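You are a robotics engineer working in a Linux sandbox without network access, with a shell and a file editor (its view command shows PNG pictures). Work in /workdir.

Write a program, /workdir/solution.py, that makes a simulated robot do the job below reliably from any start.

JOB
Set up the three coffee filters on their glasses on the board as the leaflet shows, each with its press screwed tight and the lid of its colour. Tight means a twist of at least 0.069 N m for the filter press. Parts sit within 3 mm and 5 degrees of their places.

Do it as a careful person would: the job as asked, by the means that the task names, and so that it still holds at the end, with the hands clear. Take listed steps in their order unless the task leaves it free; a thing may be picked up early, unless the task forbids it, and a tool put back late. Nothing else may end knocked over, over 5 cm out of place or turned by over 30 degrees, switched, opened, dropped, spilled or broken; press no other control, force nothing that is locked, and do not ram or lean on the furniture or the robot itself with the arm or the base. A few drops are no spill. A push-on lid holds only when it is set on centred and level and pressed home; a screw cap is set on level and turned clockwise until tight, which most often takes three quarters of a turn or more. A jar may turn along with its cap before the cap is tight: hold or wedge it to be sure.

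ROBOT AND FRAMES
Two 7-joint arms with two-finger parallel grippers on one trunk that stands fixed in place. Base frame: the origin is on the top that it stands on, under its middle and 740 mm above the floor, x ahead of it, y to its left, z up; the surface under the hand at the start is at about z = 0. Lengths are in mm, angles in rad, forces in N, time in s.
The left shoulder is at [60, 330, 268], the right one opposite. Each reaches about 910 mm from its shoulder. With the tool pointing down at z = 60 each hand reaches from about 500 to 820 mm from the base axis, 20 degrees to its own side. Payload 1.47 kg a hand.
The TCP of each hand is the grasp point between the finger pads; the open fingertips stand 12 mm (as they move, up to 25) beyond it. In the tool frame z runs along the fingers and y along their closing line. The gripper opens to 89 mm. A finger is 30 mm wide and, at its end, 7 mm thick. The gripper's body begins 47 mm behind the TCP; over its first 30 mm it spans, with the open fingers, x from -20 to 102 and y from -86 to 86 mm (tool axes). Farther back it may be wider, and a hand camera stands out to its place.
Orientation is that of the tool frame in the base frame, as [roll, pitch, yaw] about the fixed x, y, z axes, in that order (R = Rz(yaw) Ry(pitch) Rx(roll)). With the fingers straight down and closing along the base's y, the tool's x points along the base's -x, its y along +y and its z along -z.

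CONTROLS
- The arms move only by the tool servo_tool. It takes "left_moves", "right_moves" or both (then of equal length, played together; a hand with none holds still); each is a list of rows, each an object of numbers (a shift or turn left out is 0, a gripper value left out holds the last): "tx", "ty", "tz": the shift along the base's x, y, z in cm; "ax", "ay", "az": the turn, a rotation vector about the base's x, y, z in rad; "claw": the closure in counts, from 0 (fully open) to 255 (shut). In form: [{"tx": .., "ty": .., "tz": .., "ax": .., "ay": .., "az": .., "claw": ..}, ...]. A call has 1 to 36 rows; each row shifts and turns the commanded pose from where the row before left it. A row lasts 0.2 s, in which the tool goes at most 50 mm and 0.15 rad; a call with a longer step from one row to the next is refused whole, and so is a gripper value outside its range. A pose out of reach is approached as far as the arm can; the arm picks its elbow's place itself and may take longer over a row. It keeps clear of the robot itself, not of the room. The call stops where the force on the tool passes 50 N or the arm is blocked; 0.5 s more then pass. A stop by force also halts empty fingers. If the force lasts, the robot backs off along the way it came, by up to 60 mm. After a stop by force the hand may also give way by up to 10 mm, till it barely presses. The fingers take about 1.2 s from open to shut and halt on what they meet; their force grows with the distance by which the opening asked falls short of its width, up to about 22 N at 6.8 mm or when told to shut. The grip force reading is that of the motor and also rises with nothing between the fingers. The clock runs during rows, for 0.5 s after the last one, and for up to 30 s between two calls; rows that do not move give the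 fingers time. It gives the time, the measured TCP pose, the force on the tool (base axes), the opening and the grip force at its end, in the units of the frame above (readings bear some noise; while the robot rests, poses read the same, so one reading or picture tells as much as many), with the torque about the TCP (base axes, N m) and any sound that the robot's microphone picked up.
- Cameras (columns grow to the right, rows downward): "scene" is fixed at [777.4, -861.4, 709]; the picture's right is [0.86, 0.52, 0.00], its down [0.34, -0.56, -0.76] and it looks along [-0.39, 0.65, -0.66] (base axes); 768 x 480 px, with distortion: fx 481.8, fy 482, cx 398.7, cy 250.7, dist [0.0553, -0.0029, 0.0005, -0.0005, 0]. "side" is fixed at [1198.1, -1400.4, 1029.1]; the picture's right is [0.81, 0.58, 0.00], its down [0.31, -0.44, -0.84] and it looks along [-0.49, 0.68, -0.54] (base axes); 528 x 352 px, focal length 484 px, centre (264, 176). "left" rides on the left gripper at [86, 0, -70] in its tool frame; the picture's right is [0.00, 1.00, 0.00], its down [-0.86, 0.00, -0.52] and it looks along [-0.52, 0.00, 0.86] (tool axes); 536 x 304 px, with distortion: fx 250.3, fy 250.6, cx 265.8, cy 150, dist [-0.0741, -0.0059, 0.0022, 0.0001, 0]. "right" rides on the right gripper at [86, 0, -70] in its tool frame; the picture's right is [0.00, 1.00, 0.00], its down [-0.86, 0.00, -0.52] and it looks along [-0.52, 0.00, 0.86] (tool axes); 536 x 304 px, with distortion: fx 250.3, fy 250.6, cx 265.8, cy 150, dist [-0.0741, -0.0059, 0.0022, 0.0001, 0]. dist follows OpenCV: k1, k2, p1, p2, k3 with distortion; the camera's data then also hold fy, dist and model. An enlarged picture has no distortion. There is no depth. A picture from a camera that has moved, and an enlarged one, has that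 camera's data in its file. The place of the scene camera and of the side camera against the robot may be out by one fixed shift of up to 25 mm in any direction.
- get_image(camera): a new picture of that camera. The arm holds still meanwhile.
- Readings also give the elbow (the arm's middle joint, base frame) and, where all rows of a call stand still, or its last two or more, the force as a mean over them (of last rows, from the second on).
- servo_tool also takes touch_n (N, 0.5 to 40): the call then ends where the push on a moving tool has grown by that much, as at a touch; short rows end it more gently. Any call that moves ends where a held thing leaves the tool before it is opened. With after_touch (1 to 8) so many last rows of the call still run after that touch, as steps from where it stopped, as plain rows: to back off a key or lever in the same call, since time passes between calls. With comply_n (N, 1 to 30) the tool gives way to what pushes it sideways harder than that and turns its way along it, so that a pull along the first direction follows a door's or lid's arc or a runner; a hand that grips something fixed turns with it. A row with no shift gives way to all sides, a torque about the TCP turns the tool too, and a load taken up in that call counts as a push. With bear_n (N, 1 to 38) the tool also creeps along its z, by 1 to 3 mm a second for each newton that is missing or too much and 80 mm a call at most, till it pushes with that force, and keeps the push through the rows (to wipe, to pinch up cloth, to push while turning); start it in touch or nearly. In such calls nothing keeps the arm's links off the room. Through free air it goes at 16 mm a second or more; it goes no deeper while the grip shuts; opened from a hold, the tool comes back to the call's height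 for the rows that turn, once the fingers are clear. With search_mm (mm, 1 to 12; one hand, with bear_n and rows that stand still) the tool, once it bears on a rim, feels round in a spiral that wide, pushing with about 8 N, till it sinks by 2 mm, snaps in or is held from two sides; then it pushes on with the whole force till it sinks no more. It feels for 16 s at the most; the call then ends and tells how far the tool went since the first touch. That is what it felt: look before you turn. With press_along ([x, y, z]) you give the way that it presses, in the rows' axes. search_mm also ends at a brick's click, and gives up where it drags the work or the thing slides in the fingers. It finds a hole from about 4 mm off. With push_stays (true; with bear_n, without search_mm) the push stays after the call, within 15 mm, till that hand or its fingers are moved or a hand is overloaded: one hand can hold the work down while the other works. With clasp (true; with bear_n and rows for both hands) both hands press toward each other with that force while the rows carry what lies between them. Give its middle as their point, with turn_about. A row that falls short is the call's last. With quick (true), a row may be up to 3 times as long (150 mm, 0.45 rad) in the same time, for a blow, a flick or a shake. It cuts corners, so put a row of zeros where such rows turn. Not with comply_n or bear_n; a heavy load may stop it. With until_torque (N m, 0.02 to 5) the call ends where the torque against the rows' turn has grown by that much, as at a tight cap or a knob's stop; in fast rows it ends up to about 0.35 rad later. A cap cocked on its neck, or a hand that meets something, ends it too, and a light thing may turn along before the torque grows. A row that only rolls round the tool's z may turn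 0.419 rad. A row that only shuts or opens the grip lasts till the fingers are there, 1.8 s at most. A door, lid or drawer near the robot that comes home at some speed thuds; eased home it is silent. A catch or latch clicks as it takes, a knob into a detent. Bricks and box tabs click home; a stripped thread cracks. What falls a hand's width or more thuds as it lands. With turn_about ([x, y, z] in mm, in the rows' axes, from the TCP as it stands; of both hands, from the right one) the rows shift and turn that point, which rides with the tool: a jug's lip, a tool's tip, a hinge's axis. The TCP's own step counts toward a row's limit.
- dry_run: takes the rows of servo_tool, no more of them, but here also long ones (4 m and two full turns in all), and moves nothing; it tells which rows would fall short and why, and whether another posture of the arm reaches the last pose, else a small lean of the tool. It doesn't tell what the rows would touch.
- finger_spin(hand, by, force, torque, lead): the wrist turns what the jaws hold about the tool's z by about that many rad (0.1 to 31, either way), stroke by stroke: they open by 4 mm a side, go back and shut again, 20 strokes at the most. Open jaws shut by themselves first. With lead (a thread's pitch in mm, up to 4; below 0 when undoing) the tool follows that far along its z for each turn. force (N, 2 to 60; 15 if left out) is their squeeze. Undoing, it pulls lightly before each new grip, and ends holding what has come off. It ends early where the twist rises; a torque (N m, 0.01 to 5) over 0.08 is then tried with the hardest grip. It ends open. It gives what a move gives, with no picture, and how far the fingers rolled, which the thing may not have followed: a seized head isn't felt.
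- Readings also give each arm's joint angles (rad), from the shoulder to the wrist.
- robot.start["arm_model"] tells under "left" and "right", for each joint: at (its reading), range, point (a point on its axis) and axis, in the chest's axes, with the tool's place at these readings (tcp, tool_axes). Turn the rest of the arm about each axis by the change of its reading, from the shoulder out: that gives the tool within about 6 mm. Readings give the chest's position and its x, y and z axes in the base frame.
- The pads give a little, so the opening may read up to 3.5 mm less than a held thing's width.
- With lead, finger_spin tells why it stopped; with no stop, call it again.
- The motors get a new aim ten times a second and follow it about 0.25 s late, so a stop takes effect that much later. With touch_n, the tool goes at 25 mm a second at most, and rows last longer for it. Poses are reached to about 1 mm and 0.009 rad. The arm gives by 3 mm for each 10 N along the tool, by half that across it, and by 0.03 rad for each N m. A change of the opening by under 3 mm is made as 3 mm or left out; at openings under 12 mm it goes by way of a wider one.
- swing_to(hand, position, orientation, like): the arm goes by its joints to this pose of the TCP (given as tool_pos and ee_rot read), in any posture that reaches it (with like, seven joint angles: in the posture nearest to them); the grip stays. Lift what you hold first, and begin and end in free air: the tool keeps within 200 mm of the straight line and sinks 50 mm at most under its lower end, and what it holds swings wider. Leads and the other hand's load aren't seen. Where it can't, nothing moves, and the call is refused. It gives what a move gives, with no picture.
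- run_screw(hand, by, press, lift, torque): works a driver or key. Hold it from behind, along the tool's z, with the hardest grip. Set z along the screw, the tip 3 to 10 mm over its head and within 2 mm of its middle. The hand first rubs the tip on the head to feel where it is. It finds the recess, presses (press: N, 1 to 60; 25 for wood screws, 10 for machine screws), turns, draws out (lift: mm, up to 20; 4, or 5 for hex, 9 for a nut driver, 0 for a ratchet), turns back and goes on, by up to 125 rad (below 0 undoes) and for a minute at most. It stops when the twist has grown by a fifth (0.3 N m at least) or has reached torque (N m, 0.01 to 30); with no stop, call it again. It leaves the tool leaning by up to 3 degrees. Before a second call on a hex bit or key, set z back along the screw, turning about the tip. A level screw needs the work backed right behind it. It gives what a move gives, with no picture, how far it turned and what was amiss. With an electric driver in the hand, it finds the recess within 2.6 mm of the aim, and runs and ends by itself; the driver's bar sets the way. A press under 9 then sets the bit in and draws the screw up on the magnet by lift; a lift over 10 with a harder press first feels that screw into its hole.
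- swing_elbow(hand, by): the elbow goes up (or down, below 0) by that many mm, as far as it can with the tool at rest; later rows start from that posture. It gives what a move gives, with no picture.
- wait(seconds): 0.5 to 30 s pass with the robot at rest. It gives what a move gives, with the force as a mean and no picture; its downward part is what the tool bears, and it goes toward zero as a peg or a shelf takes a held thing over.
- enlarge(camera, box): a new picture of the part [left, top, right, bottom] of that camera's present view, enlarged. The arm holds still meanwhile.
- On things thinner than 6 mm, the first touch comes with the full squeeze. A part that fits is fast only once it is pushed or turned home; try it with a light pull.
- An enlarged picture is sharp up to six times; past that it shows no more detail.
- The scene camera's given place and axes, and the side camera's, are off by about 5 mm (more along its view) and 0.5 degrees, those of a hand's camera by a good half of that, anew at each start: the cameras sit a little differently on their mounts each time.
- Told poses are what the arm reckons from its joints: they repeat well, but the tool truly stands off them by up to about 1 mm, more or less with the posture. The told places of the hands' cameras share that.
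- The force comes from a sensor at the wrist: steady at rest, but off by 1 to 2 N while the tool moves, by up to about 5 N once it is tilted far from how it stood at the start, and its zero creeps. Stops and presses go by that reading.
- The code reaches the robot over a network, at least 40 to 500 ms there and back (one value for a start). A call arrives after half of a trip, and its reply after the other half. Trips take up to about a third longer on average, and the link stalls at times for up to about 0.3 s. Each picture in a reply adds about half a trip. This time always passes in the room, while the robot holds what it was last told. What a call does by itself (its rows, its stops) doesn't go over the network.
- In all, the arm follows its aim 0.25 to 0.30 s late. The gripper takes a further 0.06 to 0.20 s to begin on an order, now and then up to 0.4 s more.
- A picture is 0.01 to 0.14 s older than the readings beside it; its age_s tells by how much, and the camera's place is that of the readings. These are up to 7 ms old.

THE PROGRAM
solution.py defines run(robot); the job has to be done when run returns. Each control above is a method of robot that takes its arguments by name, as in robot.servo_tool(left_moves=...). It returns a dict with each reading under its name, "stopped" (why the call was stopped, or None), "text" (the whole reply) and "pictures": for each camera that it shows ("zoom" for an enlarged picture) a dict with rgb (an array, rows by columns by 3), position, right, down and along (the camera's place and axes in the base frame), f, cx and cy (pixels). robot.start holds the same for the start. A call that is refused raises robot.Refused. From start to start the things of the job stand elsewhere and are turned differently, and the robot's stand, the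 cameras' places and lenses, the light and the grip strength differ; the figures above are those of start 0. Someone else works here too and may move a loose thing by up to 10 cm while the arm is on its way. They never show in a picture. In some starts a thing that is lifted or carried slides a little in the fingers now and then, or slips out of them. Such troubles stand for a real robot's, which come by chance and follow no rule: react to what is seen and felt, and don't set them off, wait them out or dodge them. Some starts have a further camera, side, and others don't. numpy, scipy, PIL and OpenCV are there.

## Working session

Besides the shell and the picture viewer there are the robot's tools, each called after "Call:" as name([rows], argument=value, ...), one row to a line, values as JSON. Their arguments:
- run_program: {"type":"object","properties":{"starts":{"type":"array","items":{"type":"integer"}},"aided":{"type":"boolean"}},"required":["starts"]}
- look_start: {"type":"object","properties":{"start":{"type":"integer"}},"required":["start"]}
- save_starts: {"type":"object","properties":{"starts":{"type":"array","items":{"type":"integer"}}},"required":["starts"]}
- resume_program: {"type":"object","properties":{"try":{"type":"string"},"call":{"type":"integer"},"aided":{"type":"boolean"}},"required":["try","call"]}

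Start 0 reads:
time_s: 0.0
left_tool_pos: [386.4, -59.6, 309.4]
left_ee_rot: [3.14, 0.002, 3.14]
left_ft_force: [0.0, 0.0, 0.0]
left_wrist_torque: [0.0, 0.0, 0.0]
left_finger_gap: 88.9
left_grip_force: 0.1
left_joint angles: [0.817, 0.098, 0.061, 1.689, -0.007, 1.353, -2.265]
left_elbow: [113.1, 269.1, 554.0]
right_tool_pos: [347.7, -538.7, 340.9]
right_ee_rot: [-3.14, 0.0, 3.142]
right_ft_force: [0.0, 0.0, 0.0]
right_wrist_torque: [0.0, 0.0, 0.0]
right_finger_gap: 88.9
right_grip_force: 0.1
right_joint angles: [-0.951, -0.435, 0.255, 2.122, 0.106, 1.44, 2.409]
right_elbow: [25.9, -260.1, 555.0]
chest position: [-0.0, -0.0, 268.1]
chest axes: [[1.0, 0.0, 0.0], [0.0, 1.0, 0.0], [0.0, 0.0, 1.0]]
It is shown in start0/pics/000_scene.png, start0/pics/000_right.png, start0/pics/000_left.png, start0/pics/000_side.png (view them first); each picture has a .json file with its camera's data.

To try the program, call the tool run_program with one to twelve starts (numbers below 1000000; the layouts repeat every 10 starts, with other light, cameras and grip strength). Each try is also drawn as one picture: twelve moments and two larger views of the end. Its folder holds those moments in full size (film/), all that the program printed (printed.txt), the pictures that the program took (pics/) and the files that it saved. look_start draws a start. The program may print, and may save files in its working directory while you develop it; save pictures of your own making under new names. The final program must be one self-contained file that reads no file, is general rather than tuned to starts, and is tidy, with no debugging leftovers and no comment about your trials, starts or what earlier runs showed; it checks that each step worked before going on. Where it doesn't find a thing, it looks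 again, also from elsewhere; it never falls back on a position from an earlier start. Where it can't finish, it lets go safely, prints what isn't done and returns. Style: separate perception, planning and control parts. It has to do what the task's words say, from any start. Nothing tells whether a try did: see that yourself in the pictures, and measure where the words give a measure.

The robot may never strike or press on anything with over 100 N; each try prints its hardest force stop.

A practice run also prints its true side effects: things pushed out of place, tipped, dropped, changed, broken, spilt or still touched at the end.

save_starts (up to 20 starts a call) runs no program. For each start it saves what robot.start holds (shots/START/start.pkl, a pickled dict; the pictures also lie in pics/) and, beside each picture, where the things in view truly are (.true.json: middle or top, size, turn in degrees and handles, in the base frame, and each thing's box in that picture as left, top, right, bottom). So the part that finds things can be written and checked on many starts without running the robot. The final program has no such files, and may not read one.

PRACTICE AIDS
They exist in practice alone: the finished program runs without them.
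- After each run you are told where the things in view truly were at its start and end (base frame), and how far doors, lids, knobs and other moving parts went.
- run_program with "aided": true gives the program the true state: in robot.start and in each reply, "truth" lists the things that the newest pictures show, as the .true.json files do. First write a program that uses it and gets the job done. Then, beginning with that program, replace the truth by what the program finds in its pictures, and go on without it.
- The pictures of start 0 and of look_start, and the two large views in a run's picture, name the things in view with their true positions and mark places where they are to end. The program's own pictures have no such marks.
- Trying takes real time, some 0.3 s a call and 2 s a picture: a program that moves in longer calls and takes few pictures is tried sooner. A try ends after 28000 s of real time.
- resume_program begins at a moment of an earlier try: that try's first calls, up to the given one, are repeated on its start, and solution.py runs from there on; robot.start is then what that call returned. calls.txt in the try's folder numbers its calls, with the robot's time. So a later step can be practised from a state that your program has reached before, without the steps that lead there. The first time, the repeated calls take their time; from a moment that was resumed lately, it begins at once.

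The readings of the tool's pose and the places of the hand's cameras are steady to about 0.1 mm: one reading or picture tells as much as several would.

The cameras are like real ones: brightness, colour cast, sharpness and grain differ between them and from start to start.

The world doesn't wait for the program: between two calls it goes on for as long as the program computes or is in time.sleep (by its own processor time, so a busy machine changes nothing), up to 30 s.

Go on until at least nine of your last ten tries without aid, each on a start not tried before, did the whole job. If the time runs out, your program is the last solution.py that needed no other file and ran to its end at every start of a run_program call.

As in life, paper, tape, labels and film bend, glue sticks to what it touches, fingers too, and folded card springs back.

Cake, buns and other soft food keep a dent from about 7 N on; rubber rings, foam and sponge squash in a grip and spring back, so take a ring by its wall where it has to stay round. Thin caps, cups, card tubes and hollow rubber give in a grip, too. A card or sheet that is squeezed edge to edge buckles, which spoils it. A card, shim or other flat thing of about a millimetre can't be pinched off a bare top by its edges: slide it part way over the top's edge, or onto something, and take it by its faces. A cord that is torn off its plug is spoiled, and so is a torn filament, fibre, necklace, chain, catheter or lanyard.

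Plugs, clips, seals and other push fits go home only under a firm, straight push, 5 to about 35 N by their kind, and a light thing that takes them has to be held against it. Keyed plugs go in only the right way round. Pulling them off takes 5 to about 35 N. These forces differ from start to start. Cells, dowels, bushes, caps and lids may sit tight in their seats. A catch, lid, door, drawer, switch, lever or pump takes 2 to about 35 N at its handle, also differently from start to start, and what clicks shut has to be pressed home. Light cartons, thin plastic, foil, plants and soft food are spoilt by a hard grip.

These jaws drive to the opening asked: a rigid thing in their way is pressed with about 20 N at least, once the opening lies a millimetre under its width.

```bash
cd /workdir; ls -laR . | head -50; cat start0/pics/*.json | head -150; nproc; free -g
```

```text
.:
total 16
drwxr-xr-x  4 agent agent 4096 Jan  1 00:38 .
drwxr-xr-x 22 root  root  4096 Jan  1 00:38 ..
drwxr-xr-x  2 agent agent 4096 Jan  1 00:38 pics
drwxr-xr-x  3 agent agent 4096 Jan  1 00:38 start0

./pics:
total 8
drwxr-xr-x 2 agent agent 4096 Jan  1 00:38 .
drwxr-xr-x 4 agent agent 4096 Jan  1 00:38 ..

./start0:
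total 12
drwxr-xr-x 3 agent agent 4096 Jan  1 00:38 .
drwxr-xr-x 4 agent agent 4096 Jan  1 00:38 ..
drwxr-xr-x 2 agent agent 4096 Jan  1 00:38 pics

./start0/pics:
total 1396
drwxr-xr-x 2 agent agent   4096 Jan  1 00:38 .
drwxr-xr-x 3 agent agent   4096 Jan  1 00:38 ..
-rw-r--r-- 1 agent agent    271 Jan  1  1970 000_left.json
-rw-r--r-- 1 agent agent 231136 Jan  1  1970 000_left.png
-rw-r--r-- 1 agent agent    270 Jan  1  1970 000_right.json
-rw-r--r-- 1 agent agent 248153 Jan  1  1970 000_right.png
-rw-r--r-- 1 agent agent    274 Jan  1  1970 000_scene.json
-rw-r--r-- 1 agent agent 605429 Jan  1  1970 000_scene.png
-rw-r--r-- 1 agent agent    198 Jan  1  1970 000_side.json
-rw-r--r-- 1 agent agent 314783 Jan  1  1970 000_side.png
{"position": [300.3, -59.0, 378.9], "right": [0.0011, 1.0, 0.0018], "down": [0.8556, -0.0019, 0.5177], "along": [0.5177, 0.0009, -0.8556], "f": 250.3, "cx": 265.8, "cy": 150.0, "fy": 250.6, "dist": [-0.0741, -0.0059, 0.0022, 0.0001, 0], "model": "radial", "age_s": 0.022}{"position": [261.3, -537.8, 410.7], "right": [-0.0001, 1.0, -0.0013], "down": [0.856, 0.0008, 0.517], "along": [0.517, -0.0011, -0.856], "f": 250.3, "cx": 265.8, "cy": 150.0, "fy": 250.6, "dist": [-0.0741, -0.0059, 0.0022, 0.0001, 0], "model": "radial", "age_s": 0.037}{"position": [777.4, -861.4, 709.0], "right": [0.8566, 0.5159, 0.0], "down": [0.3382, -0.5615, -0.7552], "along": [-0.3896, 0.6469, -0.6555], "f": 481.8, "cx": 398.7, "cy": 250.7, "fy": 482.0, "dist": [0.0553, -0.0029, 0.0005, -0.0005, 0], "model": "radial", "age_s": 0.061}{"position": [1198.1, -1400.4, 1029.1], "right": [0.8144, 0.5803, 0.0], "down": [0.3141, -0.4408, -0.8408], "along": [-0.4879, 0.6848, -0.5413], "f": 483.6, "cx": 264.0, "cy": 176.0, "age_s": 0.075}2
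               total        used        free      shared  buff/cache   available
Mem:               3           0           3           0           0           3
Swap:              0           0           0
```

View /workdir/start0/pics/000_scene.png

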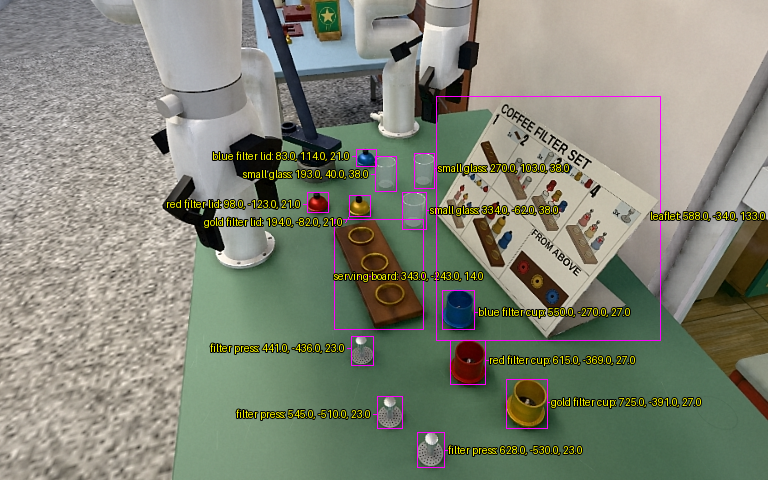

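View /workdir/start0/pics/000_right.png

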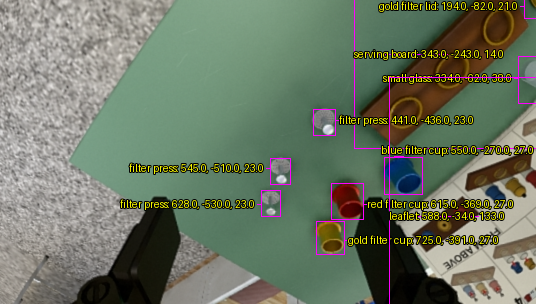

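View /workdir/start0/pics/000_left.png

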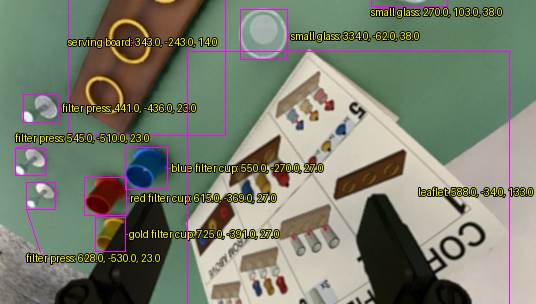

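View /workdir/start0/pics/000_side.png

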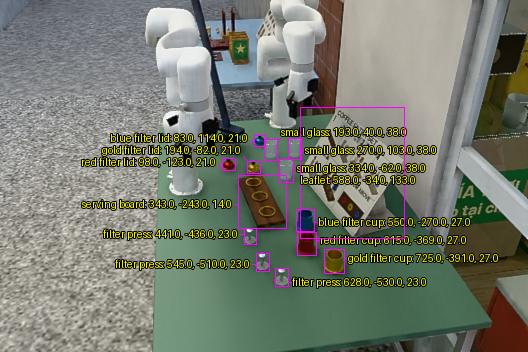

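Call:
save_starts(starts=[0,1,2,3,4,5,6,7,8,9,10,11,12,13,14,15,16,17,18,19])

```text
shots/0: start.pkl, pics/000_scene.true.json, pics/000_right.true.json, pics/000_left.true.json, pics/000_side.true.json
shots/1: start.pkl, pics/000_scene.true.json, pics/000_right.true.json, pics/000_left.true.json, pics/000_side.true.json
shots/2: start.pkl, pics/000_scene.true.json, pics/000_right.true.json, pics/000_left.true.json, pics/000_side.true.json
shots/3: start.pkl, pics/000_scene.true.json, pics/000_right.true.json, pics/000_left.true.json, pics/000_side.true.json
shots/4: start.pkl, pics/000_scene.true.json, pics/000_right.true.json, pics/000_left.true.json, pics/000_side.true.json
shots/5: start.pkl, pics/000_scene.true.json, pics/000_right.true.json, pics/000_left.true.json, pics/000_side.true.json
shots/6: start.pkl, pics/000_scene.true.json, pics/000_right.true.json, pics/000_left.true.json, pics/000_side.true.json
shots/7: start.pkl, pics/000_scene.true.json, pics/000_right.true.json, pics/000_left.true.json, pics/000_side.true.json
shots/8: start.pkl, pics/000_scene.true.json, pics/000_right.true.json, pics/000_left.true.json, pics/000_side.true.json
shots/9: start.pkl, pics/000_scene.true.json, pics/000_right.true.json, pics/000_left.true.json, pics/000_side.true.json
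shots/10: start.pkl, pics/000_scene.true.json, pics/000_right.true.json, pics/000_left.true.json, pics/000_side.true.json
shots/11: start.pkl, pics/000_scene.true.json, pics/000_right.true.json, pics/000_left.true.json, pics/000_side.true.json
shots/12: start.pkl, pics/000_scene.true.json, pics/000_right.true.json, pics/000_left.true.json, pics/000_side.true.json
shots/13: start.pkl, pics/000_scene.true.json, pics/000_right.true.json, pics/000_left.true.json, pics/000_side.true.json
shots/14: start.pkl, pics/000_scene.true.json, pics/000_right.true.json, pics/000_left.true.json, pics/000_side.true.json
shots/15: start.pkl, pics/000_scene.true.json, pics/000_right.true.json, pics/000_left.true.json, pics/000_side.true.json
shots/16: start.pkl, pics/000_scene.true.json, pics/000_right.true.json, pics/000_left.true.json, pics/000_side.true.json
shots/17: start.pkl, pics/000_scene.true.json, pics/000_right.true.json, pics/000_left.true.json, pics/000_side.true.json
shots/18: start.pkl, pics/000_scene.true.json, pics/000_right.true.json, pics/000_left.true.json, pics/000_side.true.json
shots/19: start.pkl, pics/000_scene.true.json, pics/000_right.true.json, pics/000_left.true.json, pics/000_side.true.json
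```

```bash
cd /workdir; ls shots/0 shots/0/pics; python3 -c "
import json,pickle
d=json.load(open('shots/0/pics/000_scene.true.json'))
print(json.dumps(d)[:6000])
s=pickle.load(open('shots/0/start.pkl','rb'))
for k,v in s.items():
    if k=='pictures':
        for c,p in v.items(): print(c,{a:(b if a!='rgb' else b.shape) for a,b in p.items()})
    else: print(k,':',v)
"; python3 -V; pip list 2>/dev/null; which gcc g++ cc
```

```text
shots/0:
pics
start.pkl

shots/0/pics:
000_left.json
000_left.png
000_left.true.json
000_right.json
000_right.png
000_right.true.json
000_scene.json
000_scene.png
000_scene.true.json
000_side.json
000_side.png
000_side.true.json
{"time_s": 0.0, "things": [{"name": "serving board", "centre": [343.0, -243.0, 14.0], "size": [300.0, 100.0, 28.0], "yaw": -39.0, "tilt": 0, "foot_top_z": [0.0, 28.0], "box": [334, 219, 423, 329]}, {"name": "small glass", "centre": [334.0, -62.0, 38.0], "size": [54.0, 54.0, 75.0], "yaw": -46.0, "tilt": 0, "foot_top_z": [0.0, 75.0], "box": [402, 192, 426, 229]}, {"name": "red filter cup", "centre": [615.0, -369.0, 27.0], "size": [60.0, 60.0, 54.0], "yaw": -44.0, "tilt": 0, "foot_top_z": [0.0, 54.0], "box": [450, 340, 485, 384]}, {"name": "red filter lid", "centre": [98.0, -123.0, 21.0], "size": [52.0, 52.0, 41.0], "yaw": -18.0, "tilt": 0, "foot_top_z": [0.0, 41.0], "box": [307, 192, 328, 212]}, {"name": "small glass", "centre": [193.0, 40.0, 38.0], "size": [54.0, 54.0, 75.0], "yaw": -50.0, "tilt": 0, "foot_top_z": [0.0, 75.0], "box": [375, 156, 396, 191]}, {"name": "gold filter cup", "centre": [725.0, -391.0, 27.0], "size": [60.0, 60.0, 54.0], "yaw": -50.0, "tilt": 0, "foot_top_z": [0.0, 54.0], "box": [506, 379, 547, 428]}, {"name": "gold filter lid", "centre": [194.0, -82.0, 21.0], "size": [52.0, 52.0, 41.0], "yaw":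 -32.0, "tilt": 0, "foot_top_z": [0.0, 41.0], "box": [349, 195, 370, 216]}, {"name": "small glass", "centre": [270.0, 103.0, 38.0], "size": [54.0, 54.0, 75.0], "yaw": -34.0, "tilt": 0, "foot_top_z": [0.0, 75.0], "box": [414, 153, 434, 188]}, {"name": "blue filter cup", "centre": [550.0, -270.0, 27.0], "size": [60.0, 60.0, 54.0], "yaw": -38.0, "tilt": 0, "foot_top_z": [0.0, 54.0], "box": [442, 290, 474, 329]}, {"name": "blue filter lid", "centre": [83.0, 114.0, 21.0], "size": [52.0, 52.0, 41.0], "yaw": -40.0, "tilt": 0, "foot_top_z": [0.0, 41.0], "box": [356, 149, 376, 166]}, {"name": "filter press", "centre": [441.0, -436.0, 23.0], "size": [40.0, 40.0, 46.0], "yaw": -26.0, "tilt": 0, "foot_top_z": [0.0, 46.0], "box": [351, 336, 373, 365]}, {"name": "filter press", "centre": [545.0, -510.0, 23.0], "size": [40.0, 40.0, 46.0], "yaw": -36.0, "tilt": 0, "foot_top_z": [0.0, 46.0], "box": [377, 396, 402, 428]}, {"name": "filter press", "centre": [628.0, -530.0, 23.0], "size": [40.0, 40.0, 46.0], "yaw": -14.0, "tilt": 0, "foot_top_z": [0.0, 46.0], "box": [417, 432, 444, 467]}, {"name": "leaflet", "centre": [588.0, -34.0, 133.0], "size": [420.0, 193.0, 265.0], "yaw": -34.0, "tilt": 0, "foot_top_z": [0.0, 265.0], "box": [436, 96, 660, 340]}]}
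stopped : None
text : time_s: 0.0
left_tool_pos: [386.4, -59.6, 309.4]
left_ee_rot: [3.14, 0.002, 3.14]
left_ft_force: [0.0, 0.0, 0.0]
left_wrist_torque: [0.0, 0.0, 0.0]
left_finger_gap: 88.9
left_grip_force: 0.1
left_joint angles: [0.817, 0.098, 0.061, 1.689, -0.007, 1.353, -2.265]
left_elbow: [113.1, 269.1, 554.0]
right_tool_pos: [347.7, -538.7, 340.9]
right_ee_rot: [-3.14, 0.0, 3.142]
right_ft_force: [0.0, 0.0, 0.0]
right_wrist_torque: [0.0, 0.0, 0.0]
right_finger_gap: 88.9
right_grip_force: 0.1
right_joint angles: [-0.951, -0.435, 0.255, 2.122, 0.106, 1.44, 2.409]
right_elbow: [25.9, -260.1, 555.0]
chest position: [-0.0, -0.0, 268.1]
chest axes: [[1.0, 0.0, 0.0], [0.0, 1.0, 0.0], [0.0, 0.0, 1.0]]
time_s : 0.0
left_tool_pos : [386.4, -59.6, 309.4]
left_ee_rot : [3.14, 0.002, 3.14]
left_ft_force : [0.0, 0.0, 0.0]
left_wrist_torque : [0.0, 0.0, 0.0]
left_finger_gap : 88.9
left_grip_force : 0.1
left_joint angles : [0.817, 0.098, 0.061, 1.689, -0.007, 1.353, -2.265]
left_elbow : [113.1, 269.1, 554.0]
right_tool_pos : [347.7, -538.7, 340.9]
right_ee_rot : [-3.14, 0.0, 3.142]
right_ft_force : [0.0, 0.0, 0.0]
right_wrist_torque : [0.0, 0.0, 0.0]
right_finger_gap : 88.9
right_grip_force : 0.1
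right_joint angles : [-0.951, -0.435, 0.255, 2.122, 0.106, 1.44, 2.409]
right_elbow : [25.9, -260.1, 555.0]
chest position : [-0.0, -0.0, 268.1]
chest axes : [[1.0, 0.0, 0.0], [0.0, 1.0, 0.0], [0.0, 0.0, 1.0]]
scene {'position': array([ 777.4, -861.4,  709. ]), 'right': array([0.8566, 0.5159, 0.    ]), 'down': array([ 0.3382, -0.5615, -0.7552]), 'along': array([-0.3896,  0.6469, -0.6555]), 'f': 481.8, 'cx': 398.7, 'cy': 250.7, 'fy': 482.0, 'dist': array([ 0.0553, -0.0029,  0.0005, -0.0005,  0.    ]), 'model': 'radial', 'age_s': 0.061, 'rgb': (480, 768, 3)}
right {'position': array([ 261.3, -537.8,  410.7]), 'right': array([-1.0e-04,  1.0e+00, -1.3e-03]), 'down': array([8.56e-01, 8.00e-04, 5.17e-01]), 'along': array([ 0.517 , -0.0011, -0.856 ]), 'f': 250.3, 'cx': 265.8, 'cy': 150.0, 'fy': 250.6, 'dist': array([-0.0741, -0.0059,  0.0022,  0.0001,  0.    ]), 'model': 'radial', 'age_s': 0.037, 'rgb': (304, 536, 3)}
left {'position': array([300.3, -59. , 378.9]), 'right': array([0.0011, 1.    , 0.0018]), 'down': array([ 0.8556, -0.0019,  0.5177]), 'along': array([ 0.5177,  0.0009, -0.8556]), 'f': 250.3, 'cx': 265.8, 'cy': 150.0, 'fy': 250.6, 'dist': array([-0.0741, -0.0059,  0.0022,  0.0001,  0.    ]), 'model': 'radial', 'age_s': 0.022, 'rgb': (304, 536, 3)}
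side {'position': array([ 1198.1, -1400.4,  1029.1]), 'right': array([0.8144, 0.5803, 0.    ]), 'down': array([ 0.3141, -0.4408, -0.8408]), 'along': array([-0.4879,  0.6848, -0.5413]), 'f': 483.6, 'cx': 264.0, 'cy': 176.0, 'age_s': 0.075, 'rgb': (352, 528, 3)}
arm_model : {'left': {'at': [0.81612, 0.09844, 0.06091, 1.69, -0.0075, 1.3535, -2.26456], 'range': [[-3.05433, 3.05433], [-2.02458, 2.05949], [-3.05433, 3.05433], [-0.05236, 3.15905], [-3.05433, 3.05433], [-1.65806, 3.10669], [-3.05433, 3.05433]], 'point': [[60.0, 330.0, 0.0], [60.0, 330.0, 0.0], [79.7, 309.0, 291.6], [113.1, 268.8, 286.5], [337.7, -1.1, 288.3], [337.7, -1.1, 288.3], [386.4, -59.5, 191.3]], 'axis': [[0.0, 0.0, -1.0], [0.7285, 0.6851, 0.0], [-0.0673, 0.0716, -0.9952], [0.7687, 0.6396, -0.006], [-0.6236, 0.7514, 0.2157], [0.7697, 0.6384, 0.0014], [-0.001, -0.001, 1.0]], 'slides': [False, False, False, False, False, False, False], 'tcp': [386.5, -59.3, 41.5], 'tool_axes': [[-1.0, 0.0014, -0.001], [0.0014, 1.0, 0.001], [0.001, 0.001, -1.0]]}, 'right': {'at': [-0.95173, -0.43389, 0.25499, 2.1218, 0.10577, 1.44059, 2.40838], 'range': [[-3.05433, 3.05433], [-2.02458, 2.05949], [-3.05433, 3.05433], [-0.05236, 3.15905], [-3.05433, 3.05433], [-1.65806, 3.10669], [-3.05433, 3.05433]], 'point': [[60.0, -330.0, 0.0], [60.0, -330.0, 0.0], [-11.5, -229.7, 265.9], [26.1, -259.6, 287.2], [291.3, -487.4, 319.7], [291.3, -487.4, 319.7], [347.8, -538.4, 222.8]], 'axis': [[0.0, 0.0, 1.0], [0.8144, 0.5803, 0.0], [-0.2439, 0.3423, 0.9074], [0.6553, 0.7479, -0.106], [0.7368, -0.6638, -0.1285], [0.6692, 0.7431, -0.0013], [0.0002, -0.0019, -1.0]], 'slides': [False, False, False, False, False, False, False], 'tcp': [347.9, -538.7, 73.0], 'tool_axes': [[-1.0, -0.0001, -0.0002], [-0.0001, 1.0, -0.0019], [0.0002, -0.0019, -1.0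]]}}
Python 3.13.15which: no gcc in (/usr/local/sbin:/usr/local/bin:/usr/sbin:/usr/bin:/sbin:/bin)
which: no g++ in (/usr/local/sbin:/usr/local/bin:/usr/sbin:/usr/bin:/sbin:/bin)
which: no cc in (/usr/local/sbin:/usr/local/bin:/usr/sbin:/usr/bin:/sbin:/bin)
```

```bash
cd /workdir; python3 -c "
import numpy, scipy, cv2, PIL; print(numpy.__version__, scipy.__version__, cv2.__version__, PIL.__version__)
try:
    import matplotlib; print('mpl')
except Exception as e: print(e)
"
mkdir -p tmp; cat > tmp/mont.py <<'E'
import sys, numpy as np, cv2
def mont(files,cols,scale=1.0,out='tmp/m.png',labels=None):
    ims=[cv2.imread(f) if isinstance(f,str) else f for f in files]
    h=max(i.shape[0] for i in ims); w=max(i.shape[1] for i in ims)
    rows=(len(ims)+cols-1)//cols
    M=np.zeros((rows*h,cols*w,3),np.uint8)
    for k,i in enumerate(ims):
        i=i.copy()
        if labels: cv2.putText(i,str(labels[k]),(4,18),0,0.6,(0,255,255),2)
        M[k//cols*h:k//cols*h+i.shape[0],k%cols*w:k%cols*w+i.shape[1]]=i
    if scale!=1: M=cv2.resize(M,None,fx=scale,fy=scale,interpolation=cv2.INTER_AREA if scale<1 else cv2.INTER_CUBIC)
    cv2.imwrite(out,M)
if __name__=='__main__':
    mont(sys.argv[4:],int(sys.argv[2]),float(sys.argv[3]),sys.argv[1],[f.split('/')[-1][:-4] for f in sys.argv[4:]])
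E
python3 tmp/mont.py tmp/a.png 2 1 shots/{0,1,2,3}/pics/000_scene.png
python3 tmp/mont.py tmp/b.png 2 1 shots/{4,5,6,7,8,9}/pics/000_scene.png
python3 - <<'E'
import json,pickle,glob
for s in range(20):
    T={}
    for f in glob.glob(f'shots/{s}/pics/*.true.json'):
        for t in json.load(open(f))['things']:
            T[(t['name'],tuple(t['centre']))]=t
    st=pickle.load(open(f'shots/{s}/start.pkl','rb'))
    print('== ',s,list(st['pictures']),st['left_tool_pos'],st['right_tool_pos'],st['pictures']['scene']['position'],st['pictures']['scene']['f'],st['pictures']['left']['f'], st['chest position'])
    if s<12:
      for k in sorted(T): print('   ',k[0],k[1],T[k]['size'],T[k]['yaw'])
E
```

```text
2.3.5 1.16.1 4.12.0 12.3.0
No module named 'matplotlib'
==  0 ['scene', 'right', 'left', 'side'] [386.4, -59.6, 309.4] [347.7, -538.7, 340.9] [ 777.4 -861.4  709. ] 481.8 250.3 [-0.0, -0.0, 268.1]
    blue filter cup (550.0, -270.0, 27.0) [60.0, 60.0, 54.0] -38.0
    blue filter lid (83.0, 114.0, 21.0) [52.0, 52.0, 41.0] -40.0
    filter press (441.0, -436.0, 23.0) [40.0, 40.0, 46.0] -26.0
    filter press (545.0, -510.0, 23.0) [40.0, 40.0, 46.0] -36.0
    filter press (628.0, -530.0, 23.0) [40.0, 40.0, 46.0] -14.0
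    gold filter cup (725.0, -391.0, 27.0) [60.0, 60.0, 54.0] -50.0
    gold filter lid (194.0, -82.0, 21.0) [52.0, 52.0, 41.0] -32.0
    leaflet (588.0, -34.0, 133.0) [420.0, 193.0, 265.0] -34.0
    red filter cup (615.0, -369.0, 27.0) [60.0, 60.0, 54.0] -44.0
    red filter lid (98.0, -123.0, 21.0) [52.0, 52.0, 41.0] -18.0
    serving board (343.0, -243.0, 14.0) [300.0, 100.0, 28.0] -39.0
    small glass (193.0, 40.0, 38.0) [54.0, 54.0, 75.0] -50.0
    small glass (270.0, 103.0, 38.0) [54.0, 54.0, 75.0] -34.0
    small glass (334.0, -62.0, 38.0) [54.0, 54.0, 75.0] -46.0
==  1 ['scene', 'right', 'left', 'side'] [425.2, 182.9, 311.8] [428.8, -173.5, 284.4] [1099.9  369.7  693.7] 652.4 250.3 [-0.0, -0.1, 268.0]
    blue filter cup (261.0, -132.0, 27.0) [60.0, 60.0, 54.0] 148.0
    blue filter lid (769.0, 29.0, 21.0) [52.0, 52.0, 41.0] -171.0
    filter press (89.0, 69.0, 23.0) [40.0, 40.0, 46.0] 174.0
    filter press (113.0, -1.0, 23.0) [40.0, 40.0, 46.0] -142.0
    filter press (173.0, 74.0, 23.0) [40.0, 40.0, 46.0] 157.0
    gold filter cup (-24.0, -125.0, 27.0) [60.0, 60.0, 54.0] 155.0
    gold filter lid (647.0, 70.0, 21.0) [52.0, 52.0, 41.0] 178.0
    leaflet (515.0, -332.0, 133.0) [420.0, 193.0, 265.0] -178.0
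    red filter cup (96.0, -85.0, 27.0) [60.0, 60.0, 54.0] 176.0
    red filter lid (626.0, -58.0, 21.0) [52.0, 52.0, 41.0] 178.0
    serving board (401.0, 47.0, 14.0) [300.0, 100.0, 28.0] 173.0
    small glass (556.0, -150.0, 38.0) [54.0, 54.0, 75.0] -170.0
    small glass (684.0, -164.0, 38.0) [54.0, 54.0, 75.0] 147.0
    small glass (809.0, -166.0, 38.0) [54.0, 54.0, 75.0] -179.0
==  2 ['scene', 'right', 'left', 'side'] [442.6, 269.5, 299.1] [441.2, -140.0, 256.1] [-248.3  427.7  741.5] 542.1 250.3 [-0.1, 0.0, 267.9]
    blue filter cup (129.0, -86.0, 27.0) [60.0, 60.0, 54.0] 157.0
    blue filter lid (815.0, 63.0, 21.0) [52.0, 52.0, 41.0] 173.0
    filter press (17.0, 117.0, 23.0) [40.0, 40.0, 46.0] -166.0
    filter press (146.0, 122.0, 23.0) [40.0, 40.0, 46.0] 174.0
    filter press (178.0, 2.0, 23.0) [40.0, 40.0, 46.0] -151.0
    gold filter cup (5.0, -155.0, 27.0) [60.0, 60.0, 54.0] -147.0
    gold filter lid (667.0, -1.0, 21.0) [52.0, 52.0, 41.0] 152.0
    leaflet (507.0, -324.0, 133.0) [420.0, 193.0, 265.0] -165.0
    red filter cup (140.0, -189.0, 27.0) [60.0, 60.0, 54.0] -151.0
    red filter lid (661.0, 105.0, 21.0) [52.0, 52.0, 41.0] -162.0
    serving board (383.0, -20.0, 14.0) [300.0, 100.0, 28.0] -180.0
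    small glass (604.0, -128.0, 38.0) [54.0, 54.0, 75.0] 174.0
    small glass (709.0, -105.0, 38.0) [54.0, 54.0, 75.0] 174.0
    small glass (798.0, -125.0, 38.0) [54.0, 54.0, 75.0] -143.0
==  3 ['scene', 'right', 'left', 'side'] [405.2, 222.8, 260.9] [387.1, -61.5, 293.6] [1117.4  349.9  710. ] 576.0 250.3 [-0.2, 0.1, 268.0]
    blue filter cup (346.0, -146.0, 27.0) [60.0, 60.0, 54.0] -180.0
    blue filter lid (833.0, 76.0, 21.0) [52.0, 52.0, 41.0] -170.0
    filter press (25.0, 133.0, 23.0) [40.0, 40.0, 46.0] 173.0
    filter press (237.0, -26.0, 23.0) [40.0, 40.0, 46.0] 168.0
    filter press (245.0, 68.0, 23.0) [40.0, 40.0, 46.0] -163.0
    gold filter cup (97.0, -76.0, 27.0) [60.0, 60.0, 54.0] -175.0
    gold filter lid (703.0, 47.0, 21.0) [52.0, 52.0, 41.0] 157.0
    leaflet (500.0, -335.0, 133.0) [420.0, 193.0, 265.0] -180.0
    red filter cup (219.0, -132.0, 27.0) [60.0, 60.0, 54.0] -170.0
    red filter lid (763.0, 179.0, 21.0) [52.0, 52.0, 41.0] 153.0
    serving board (454.0, 25.0, 14.0) [300.0, 100.0, 28.0] 174.0
    small glass (606.0, -102.0, 38.0) [54.0, 54.0, 75.0] 174.0
    small glass (712.0, -56.0, 38.0) [54.0, 54.0, 75.0] -165.0
    small glass (857.0, -19.0, 38.0) [54.0, 54.0, 75.0] -166.0
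==  4 ['scene', 'right', 'left', 'side'] [464.5, 264.0, 246.8] [371.6, -122.8, 299.7] [-269.5  439.7  650.8] 592.8 250.3 [0.0, 0.1, 268.0]
    blue filter cup (285.0, -92.0, 27.0) [60.0, 60.0, 54.0] -171.0
    blue filter lid (751.0, -2.0, 21.0) [52.0, 52.0, 41.0] -155.0
    filter press (70.0, 126.0, 23.0) [40.0, 40.0, 46.0] -163.0
    filter press (83.0, -27.0, 23.0) [40.0, 40.0, 46.0] 170.0
    filter press (165.0, 1.0, 23.0) [40.0, 40.0, 46.0] -161.0
    gold filter cup (26.0, -129.0, 27.0) [60.0, 60.0, 54.0] 162.0
    gold filter lid (625.0, -11.0, 21.0) [52.0, 52.0, 41.0] -164.0
    leaflet (387.0, -338.0, 133.0) [420.0, 193.0, 265.0] -174.0
    red filter cup (137.0, -159.0, 27.0) [60.0, 60.0, 54.0] -177.0
    red filter lid (735.0, 99.0, 21.0) [52.0, 52.0, 41.0] 164.0
    serving board (382.0, 43.0, 14.0) [300.0, 100.0, 28.0] -175.0
    small glass (607.0, -169.0, 38.0) [54.0, 54.0, 75.0] 163.0
    small glass (698.0, -180.0, 38.0) [54.0, 54.0, 75.0] -168.0
    small glass (726.0, -84.0, 38.0) [54.0, 54.0, 75.0] -167.0
==  5 ['scene', 'right', 'left', 'side'] [360.6, 152.7, 316.0] [439.3, -145.6, 249.5] [1121.6  353.3  798.7] 574.4 250.3 [0.1, -0.1, 267.9]
    blue filter cup (181.0, -54.0, 27.0) [60.0, 60.0, 54.0] 173.0
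    blue filter lid (828.0, 71.0, 21.0) [52.0, 52.0, 41.0] 148.0
    filter press (-3.0, -110.0, 23.0) [40.0, 40.0, 46.0] -142.0
    filter press (97.0, -7.0, 23.0) [40.0, 40.0, 46.0] 148.0
    filter press (200.0, 62.0, 23.0) [40.0, 40.0, 46.0] 173.0
    gold filter cup (14.0, -208.0, 27.0) [60.0, 60.0, 54.0] -178.0
    gold filter lid (495.0, 140.0, 21.0) [52.0, 52.0, 41.0] -158.0
    leaflet (439.0, -325.0, 133.0) [420.0, 193.0, 265.0] -178.0
    red filter cup (178.0, -162.0, 27.0) [60.0, 60.0, 54.0] -172.0
    red filter lid (741.0, 103.0, 21.0) [52.0, 52.0, 41.0] -169.0
    serving board (396.0, -35.0, 14.0) [300.0, 100.0, 28.0] -155.0
    small glass (612.0, -95.0, 38.0) [54.0, 54.0, 75.0] -164.0
    small glass (712.0, -62.0, 38.0) [54.0, 54.0, 75.0] 163.0
    small glass (812.0, -84.0, 38.0) [54.0, 54.0, 75.0] -171.0
==  6 ['scene', 'right', 'left', 'side'] [335.9, 458.0, 352.0] [462.7, 10.7, 303.4] [817.  865.5 718.2] 559.7 250.3 [0.1, 0.1, 268.0]
    blue filter cup (214.0, 59.0, 27.0) [60.0, 60.0, 54.0] -154.0
    blue filter lid (582.0, 590.0, 21.0) [52.0, 52.0, 41.0] -150.0
    filter press (22.0, 160.0, 23.0) [40.0, 40.0, 46.0] -143.0
    filter press (79.0, -49.0, 23.0) [40.0, 40.0, 46.0] -125.0
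    filter press (136.0, 160.0, 23.0) [40.0, 40.0, 46.0] -151.0
    gold filter cup (121.0, -113.0, 27.0) [60.0, 60.0, 54.0] -146.0
    gold filter lid (436.0, 447.0, 21.0) [52.0, 52.0, 41.0] -116.0
    leaflet (436.0, 61.0, 133.0) [420.0, 193.0, 265.0] -135.0
    red filter cup (112.0, 27.0, 27.0) [60.0, 60.0, 54.0] -134.0
    red filter lid (355.0, 525.0, 21.0) [52.0, 52.0, 41.0] -145.0
    serving board (292.0, 297.0, 14.0) [300.0, 100.0, 28.0] -150.0
    small glass (492.0, 388.0, 38.0) [54.0, 54.0, 75.0] -141.0
    small glass (617.0, 372.0, 38.0) [54.0, 54.0, 75.0] -156.0
    small glass (650.0, 497.0, 38.0) [54.0, 54.0, 75.0] -163.0
==  7 ['scene', 'right', 'left', 'side'] [414.7, 488.6, 317.0] [389.4, 40.1, 349.1] [1087.9 1430.  1109.5] 660.8 250.3 [0.0, 0.1, 268.0]
    blue filter cup (255.0, 0.0, 27.0) [60.0, 60.0, 54.0] -135.0
    blue filter lid (631.0, 487.0, 21.0) [52.0, 52.0, 41.0] -154.0
    filter press (154.0, 118.0, 23.0) [40.0, 40.0, 46.0] -99.0
    filter press (182.0, 41.0, 23.0) [40.0, 40.0, 46.0] -114.0
    gold filter cup (102.0, -153.0, 27.0) [60.0, 60.0, 54.0] -150.0
    gold filter lid (320.0, 372.0, 21.0) [52.0, 52.0, 41.0] -111.0
    leaflet (576.0, 49.0, 133.0) [420.0, 193.0, 265.0] -146.0
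    red filter cup (219.0, -84.0, 27.0) [60.0, 60.0, 54.0] -141.0
    red filter lid (485.0, 472.0, 21.0) [52.0, 52.0, 41.0] -154.0
    serving board (359.0, 198.0, 14.0) [300.0, 100.0, 28.0] -134.0
    small glass (550.0, 303.0, 38.0) [54.0, 54.0, 75.0] -157.0
    small glass (613.0, 367.0, 38.0) [54.0, 54.0, 75.0] -151.0
    small glass (757.0, 384.0, 38.0) [54.0, 54.0, 75.0] -163.0
==  8 ['scene', 'right', 'left', 'side'] [281.4, 423.9, 247.1] [384.5, 73.9, 344.2] [551.8 840.2 853.6] 602.3 250.3 [-0.1, 0.0, 267.8]
    blue filter cup (369.0, -54.0, 27.0) [60.0, 60.0, 54.0] -163.0
    blue filter lid (605.0, 511.0, 21.0) [52.0, 52.0, 41.0] -134.0
    filter press (46.0, -98.0, 23.0) [40.0, 40.0, 46.0] -140.0
    filter press (120.0, 61.0, 23.0) [40.0, 40.0, 46.0] -111.0
    filter press (171.0, 115.0, 23.0) [40.0, 40.0, 46.0] -157.0
    gold filter cup (144.0, -145.0, 27.0) [60.0, 60.0, 54.0] -121.0
    gold filter lid (507.0, 394.0, 21.0) [52.0, 52.0, 41.0] -125.0
    leaflet (647.0, 63.0, 133.0) [420.0, 193.0, 265.0] -132.0
    red filter cup (191.0, -62.0, 27.0) [60.0, 60.0, 54.0] -123.0
    red filter lid (498.0, 514.0, 21.0) [52.0, 52.0, 41.0] -109.0
    serving board (381.0, 206.0, 14.0) [300.0, 100.0, 28.0] -156.0
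    small glass (571.0, 308.0, 38.0) [54.0, 54.0, 75.0] -130.0
    small glass (621.0, 383.0, 38.0) [54.0, 54.0, 75.0] -147.0
    small glass (716.0, 449.0, 38.0) [54.0, 54.0, 75.0] -124.0
==  9 ['scene', 'right', 'left', 'side'] [461.7, 37.3, 265.4] [123.4, -726.0, 263.1] [ 581.3 -857.2  806.2] 453.4 250.3 [0.1, -0.1, 268.0]
    blue filter cup (457.0, -425.0, 27.0) [60.0, 60.0, 54.0] -68.0
    blue filter lid (314.0, 229.0, 21.0) [52.0, 52.0, 41.0] -57.0
    filter press (169.0, -502.0, 23.0) [40.0, 40.0, 46.0] -112.0
    filter press (301.0, -530.0, 23.0) [40.0, 40.0, 46.0] -75.0
    filter press (340.0, -439.0, 23.0) [40.0, 40.0, 46.0] -75.0
    gold filter cup (457.0, -595.0, 27.0) [60.0, 60.0, 54.0] -93.0
    gold filter lid (195.0, -75.0, 21.0) [52.0, 52.0, 41.0] -118.0
    leaflet (636.0, -188.0, 133.0) [420.0, 193.0, 265.0] -87.0
    red filter cup (433.0, -512.0, 27.0) [60.0, 60.0, 54.0] -91.0
    red filter lid (172.0, 123.0, 21.0) [52.0, 52.0, 41.0] -74.0
    serving board (332.0, -185.0, 14.0) [300.0, 100.0, 28.0] -82.0
    small glass (459.0, -69.0, 38.0) [54.0, 54.0, 75.0] -110.0
    small glass (468.0, 104.0, 38.0) [54.0, 54.0, 75.0] -85.0
    small glass (490.0, 196.0, 38.0) [54.0, 54.0, 75.0] -58.0
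==  10 ['scene', 'right', 'left', 'side'] [460.2, -50.6, 221.3] [374.8, -516.3, 351.2] [ 688.3 -920.3  711.2] 497.5 250.3 [-0.0, 0.1, 267.9]
    blue filter cup (550.0, -270.0, 27.0) [60.0, 60.0, 54.0] -38.0
    blue filter lid (83.0, 114.0, 21.0) [52.0, 52.0, 41.0] -40.0
    filter press (441.0, -436.0, 23.0) [40.0, 40.0, 46.0] -26.0
    filter press (545.0, -510.0, 23.0) [40.0, 40.0, 46.0] -36.0
    filter press (628.0, -530.0, 23.0) [40.0, 40.0, 46.0] -14.0
    gold filter cup (725.0, -391.0, 27.0) [60.0, 60.0, 54.0] -50.0
    gold filter lid (194.0, -82.0, 21.0) [52.0, 52.0, 41.0] -32.0
    leaflet (588.0, -34.0, 133.0) [420.0, 193.0, 265.0] -34.0
    red filter cup (615.0, -369.0, 27.0) [60.0, 60.0, 54.0] -44.0
    red filter lid (98.0, -123.0, 21.0) [52.0, 52.0, 41.0] -18.0
    serving board (343.0, -243.0, 14.0) [300.0, 100.0, 28.0] -39.0
    small glass (193.0, 40.0, 38.0) [54.0, 54.0, 75.0] -50.0
    small glass (270.0, 103.0, 38.0) [54.0, 54.0, 75.0] -34.0
    small glass (334.0, -62.0, 38.0) [54.0, 54.0, 75.0] -46.0
==  11 ['scene', 'right', 'left', 'side'] [391.1, 246.6, 291.5] [379.0, -98.0, 342.1] [-295.9  202.   805.5] 523.2 250.3 [-0.0, -0.1, 268.0]
    blue filter cup (261.0, -132.0, 27.0) [60.0, 60.0, 54.0] 148.0
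    blue filter lid (769.0, 29.0, 21.0) [52.0, 52.0, 41.0] -171.0
    filter press (89.0, 69.0, 23.0) [40.0, 40.0, 46.0] 174.0
    filter press (113.0, -1.0, 23.0) [40.0, 40.0, 46.0] -142.0
    filter press (173.0, 74.0, 23.0) [40.0, 40.0, 46.0] 157.0
    gold filter cup (-24.0, -125.0, 27.0) [60.0, 60.0, 54.0] 155.0
    gold filter lid (647.0, 70.0, 21.0) [52.0, 52.0, 41.0] 178.0
    leaflet (515.0, -332.0, 133.0) [420.0, 193.0, 265.0] -178.0
    red filter cup (96.0, -85.0, 27.0) [60.0, 60.0, 54.0] 176.0
    red filter lid (626.0, -58.0, 21.0) [52.0, 52.0, 41.0] 178.0
    serving board (401.0, 47.0, 14.0) [300.0, 100.0, 28.0] 173.0
    small glass (556.0, -150.0, 38.0) [54.0, 54.0, 75.0] -170.0
    small glass (684.0, -164.0, 38.0) [54.0, 54.0, 75.0] 147.0
    small glass (809.0, -166.0, 38.0) [54.0, 54.0, 75.0] -179.0
==  12 ['scene', 'right', 'left', 'side'] [412.6, 209.8, 291.3] [380.6, -91.8, 342.7] [-492.8  247.3 1090.1] 654.9 250.3 [-0.0, -0.1, 268.0]
==  13 ['scene', 'right', 'left', 'side'] [414.8, 205.5, 293.5] [386.8, -61.8, 322.5] [1115.7  414.4  675.8] 590.1 250.3 [0.2, -0.0, 267.9]
==  14 ['scene', 'right', 'left', 'side'] [443.8, 262.2, 308.5] [444.0, -129.9, 279.2] [1317.8  480.   889.5] 660.8 250.3 [0.0, -0.2, 268.0]
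==  15 ['scene', 'right', 'left', 'side'] [459.1, 247.3, 286.5] [435.8, -155.9, 272.2] [-339.2  424.5  692.3] 660.8 250.3 [-0.0, -0.1, 268.0]
==  16 ['scene', 'right', 'left', 'side'] [445.0, 461.1, 275.4] [390.7, 32.1, 319.8] [993.9 548.5 748.6] 592.6 250.3 [-0.0, -0.0, 268.1]
==  17 ['scene', 'right', 'left', 'side'] [438.2, 492.9, 271.3] [458.8, 62.7, 242.4] [-294.1 -279.   698.9] 521.6 250.3 [0.0, -0.0, 268.0]
==  18 ['scene', 'right', 'left', 'side'] [422.1, 441.1, 257.4] [462.5, 11.5, 294.1] [1036.7  798.2 1074.6] 660.8 250.3 [0.0, 0.0, 267.8]
==  19 ['scene', 'right', 'left', 'side'] [390.2, 33.1, 290.3] [443.2, -388.2, 325.2] [ -949.7 -1449.   1544.7] 660.8 250.3 [-0.2, 0.1, 267.9]
```

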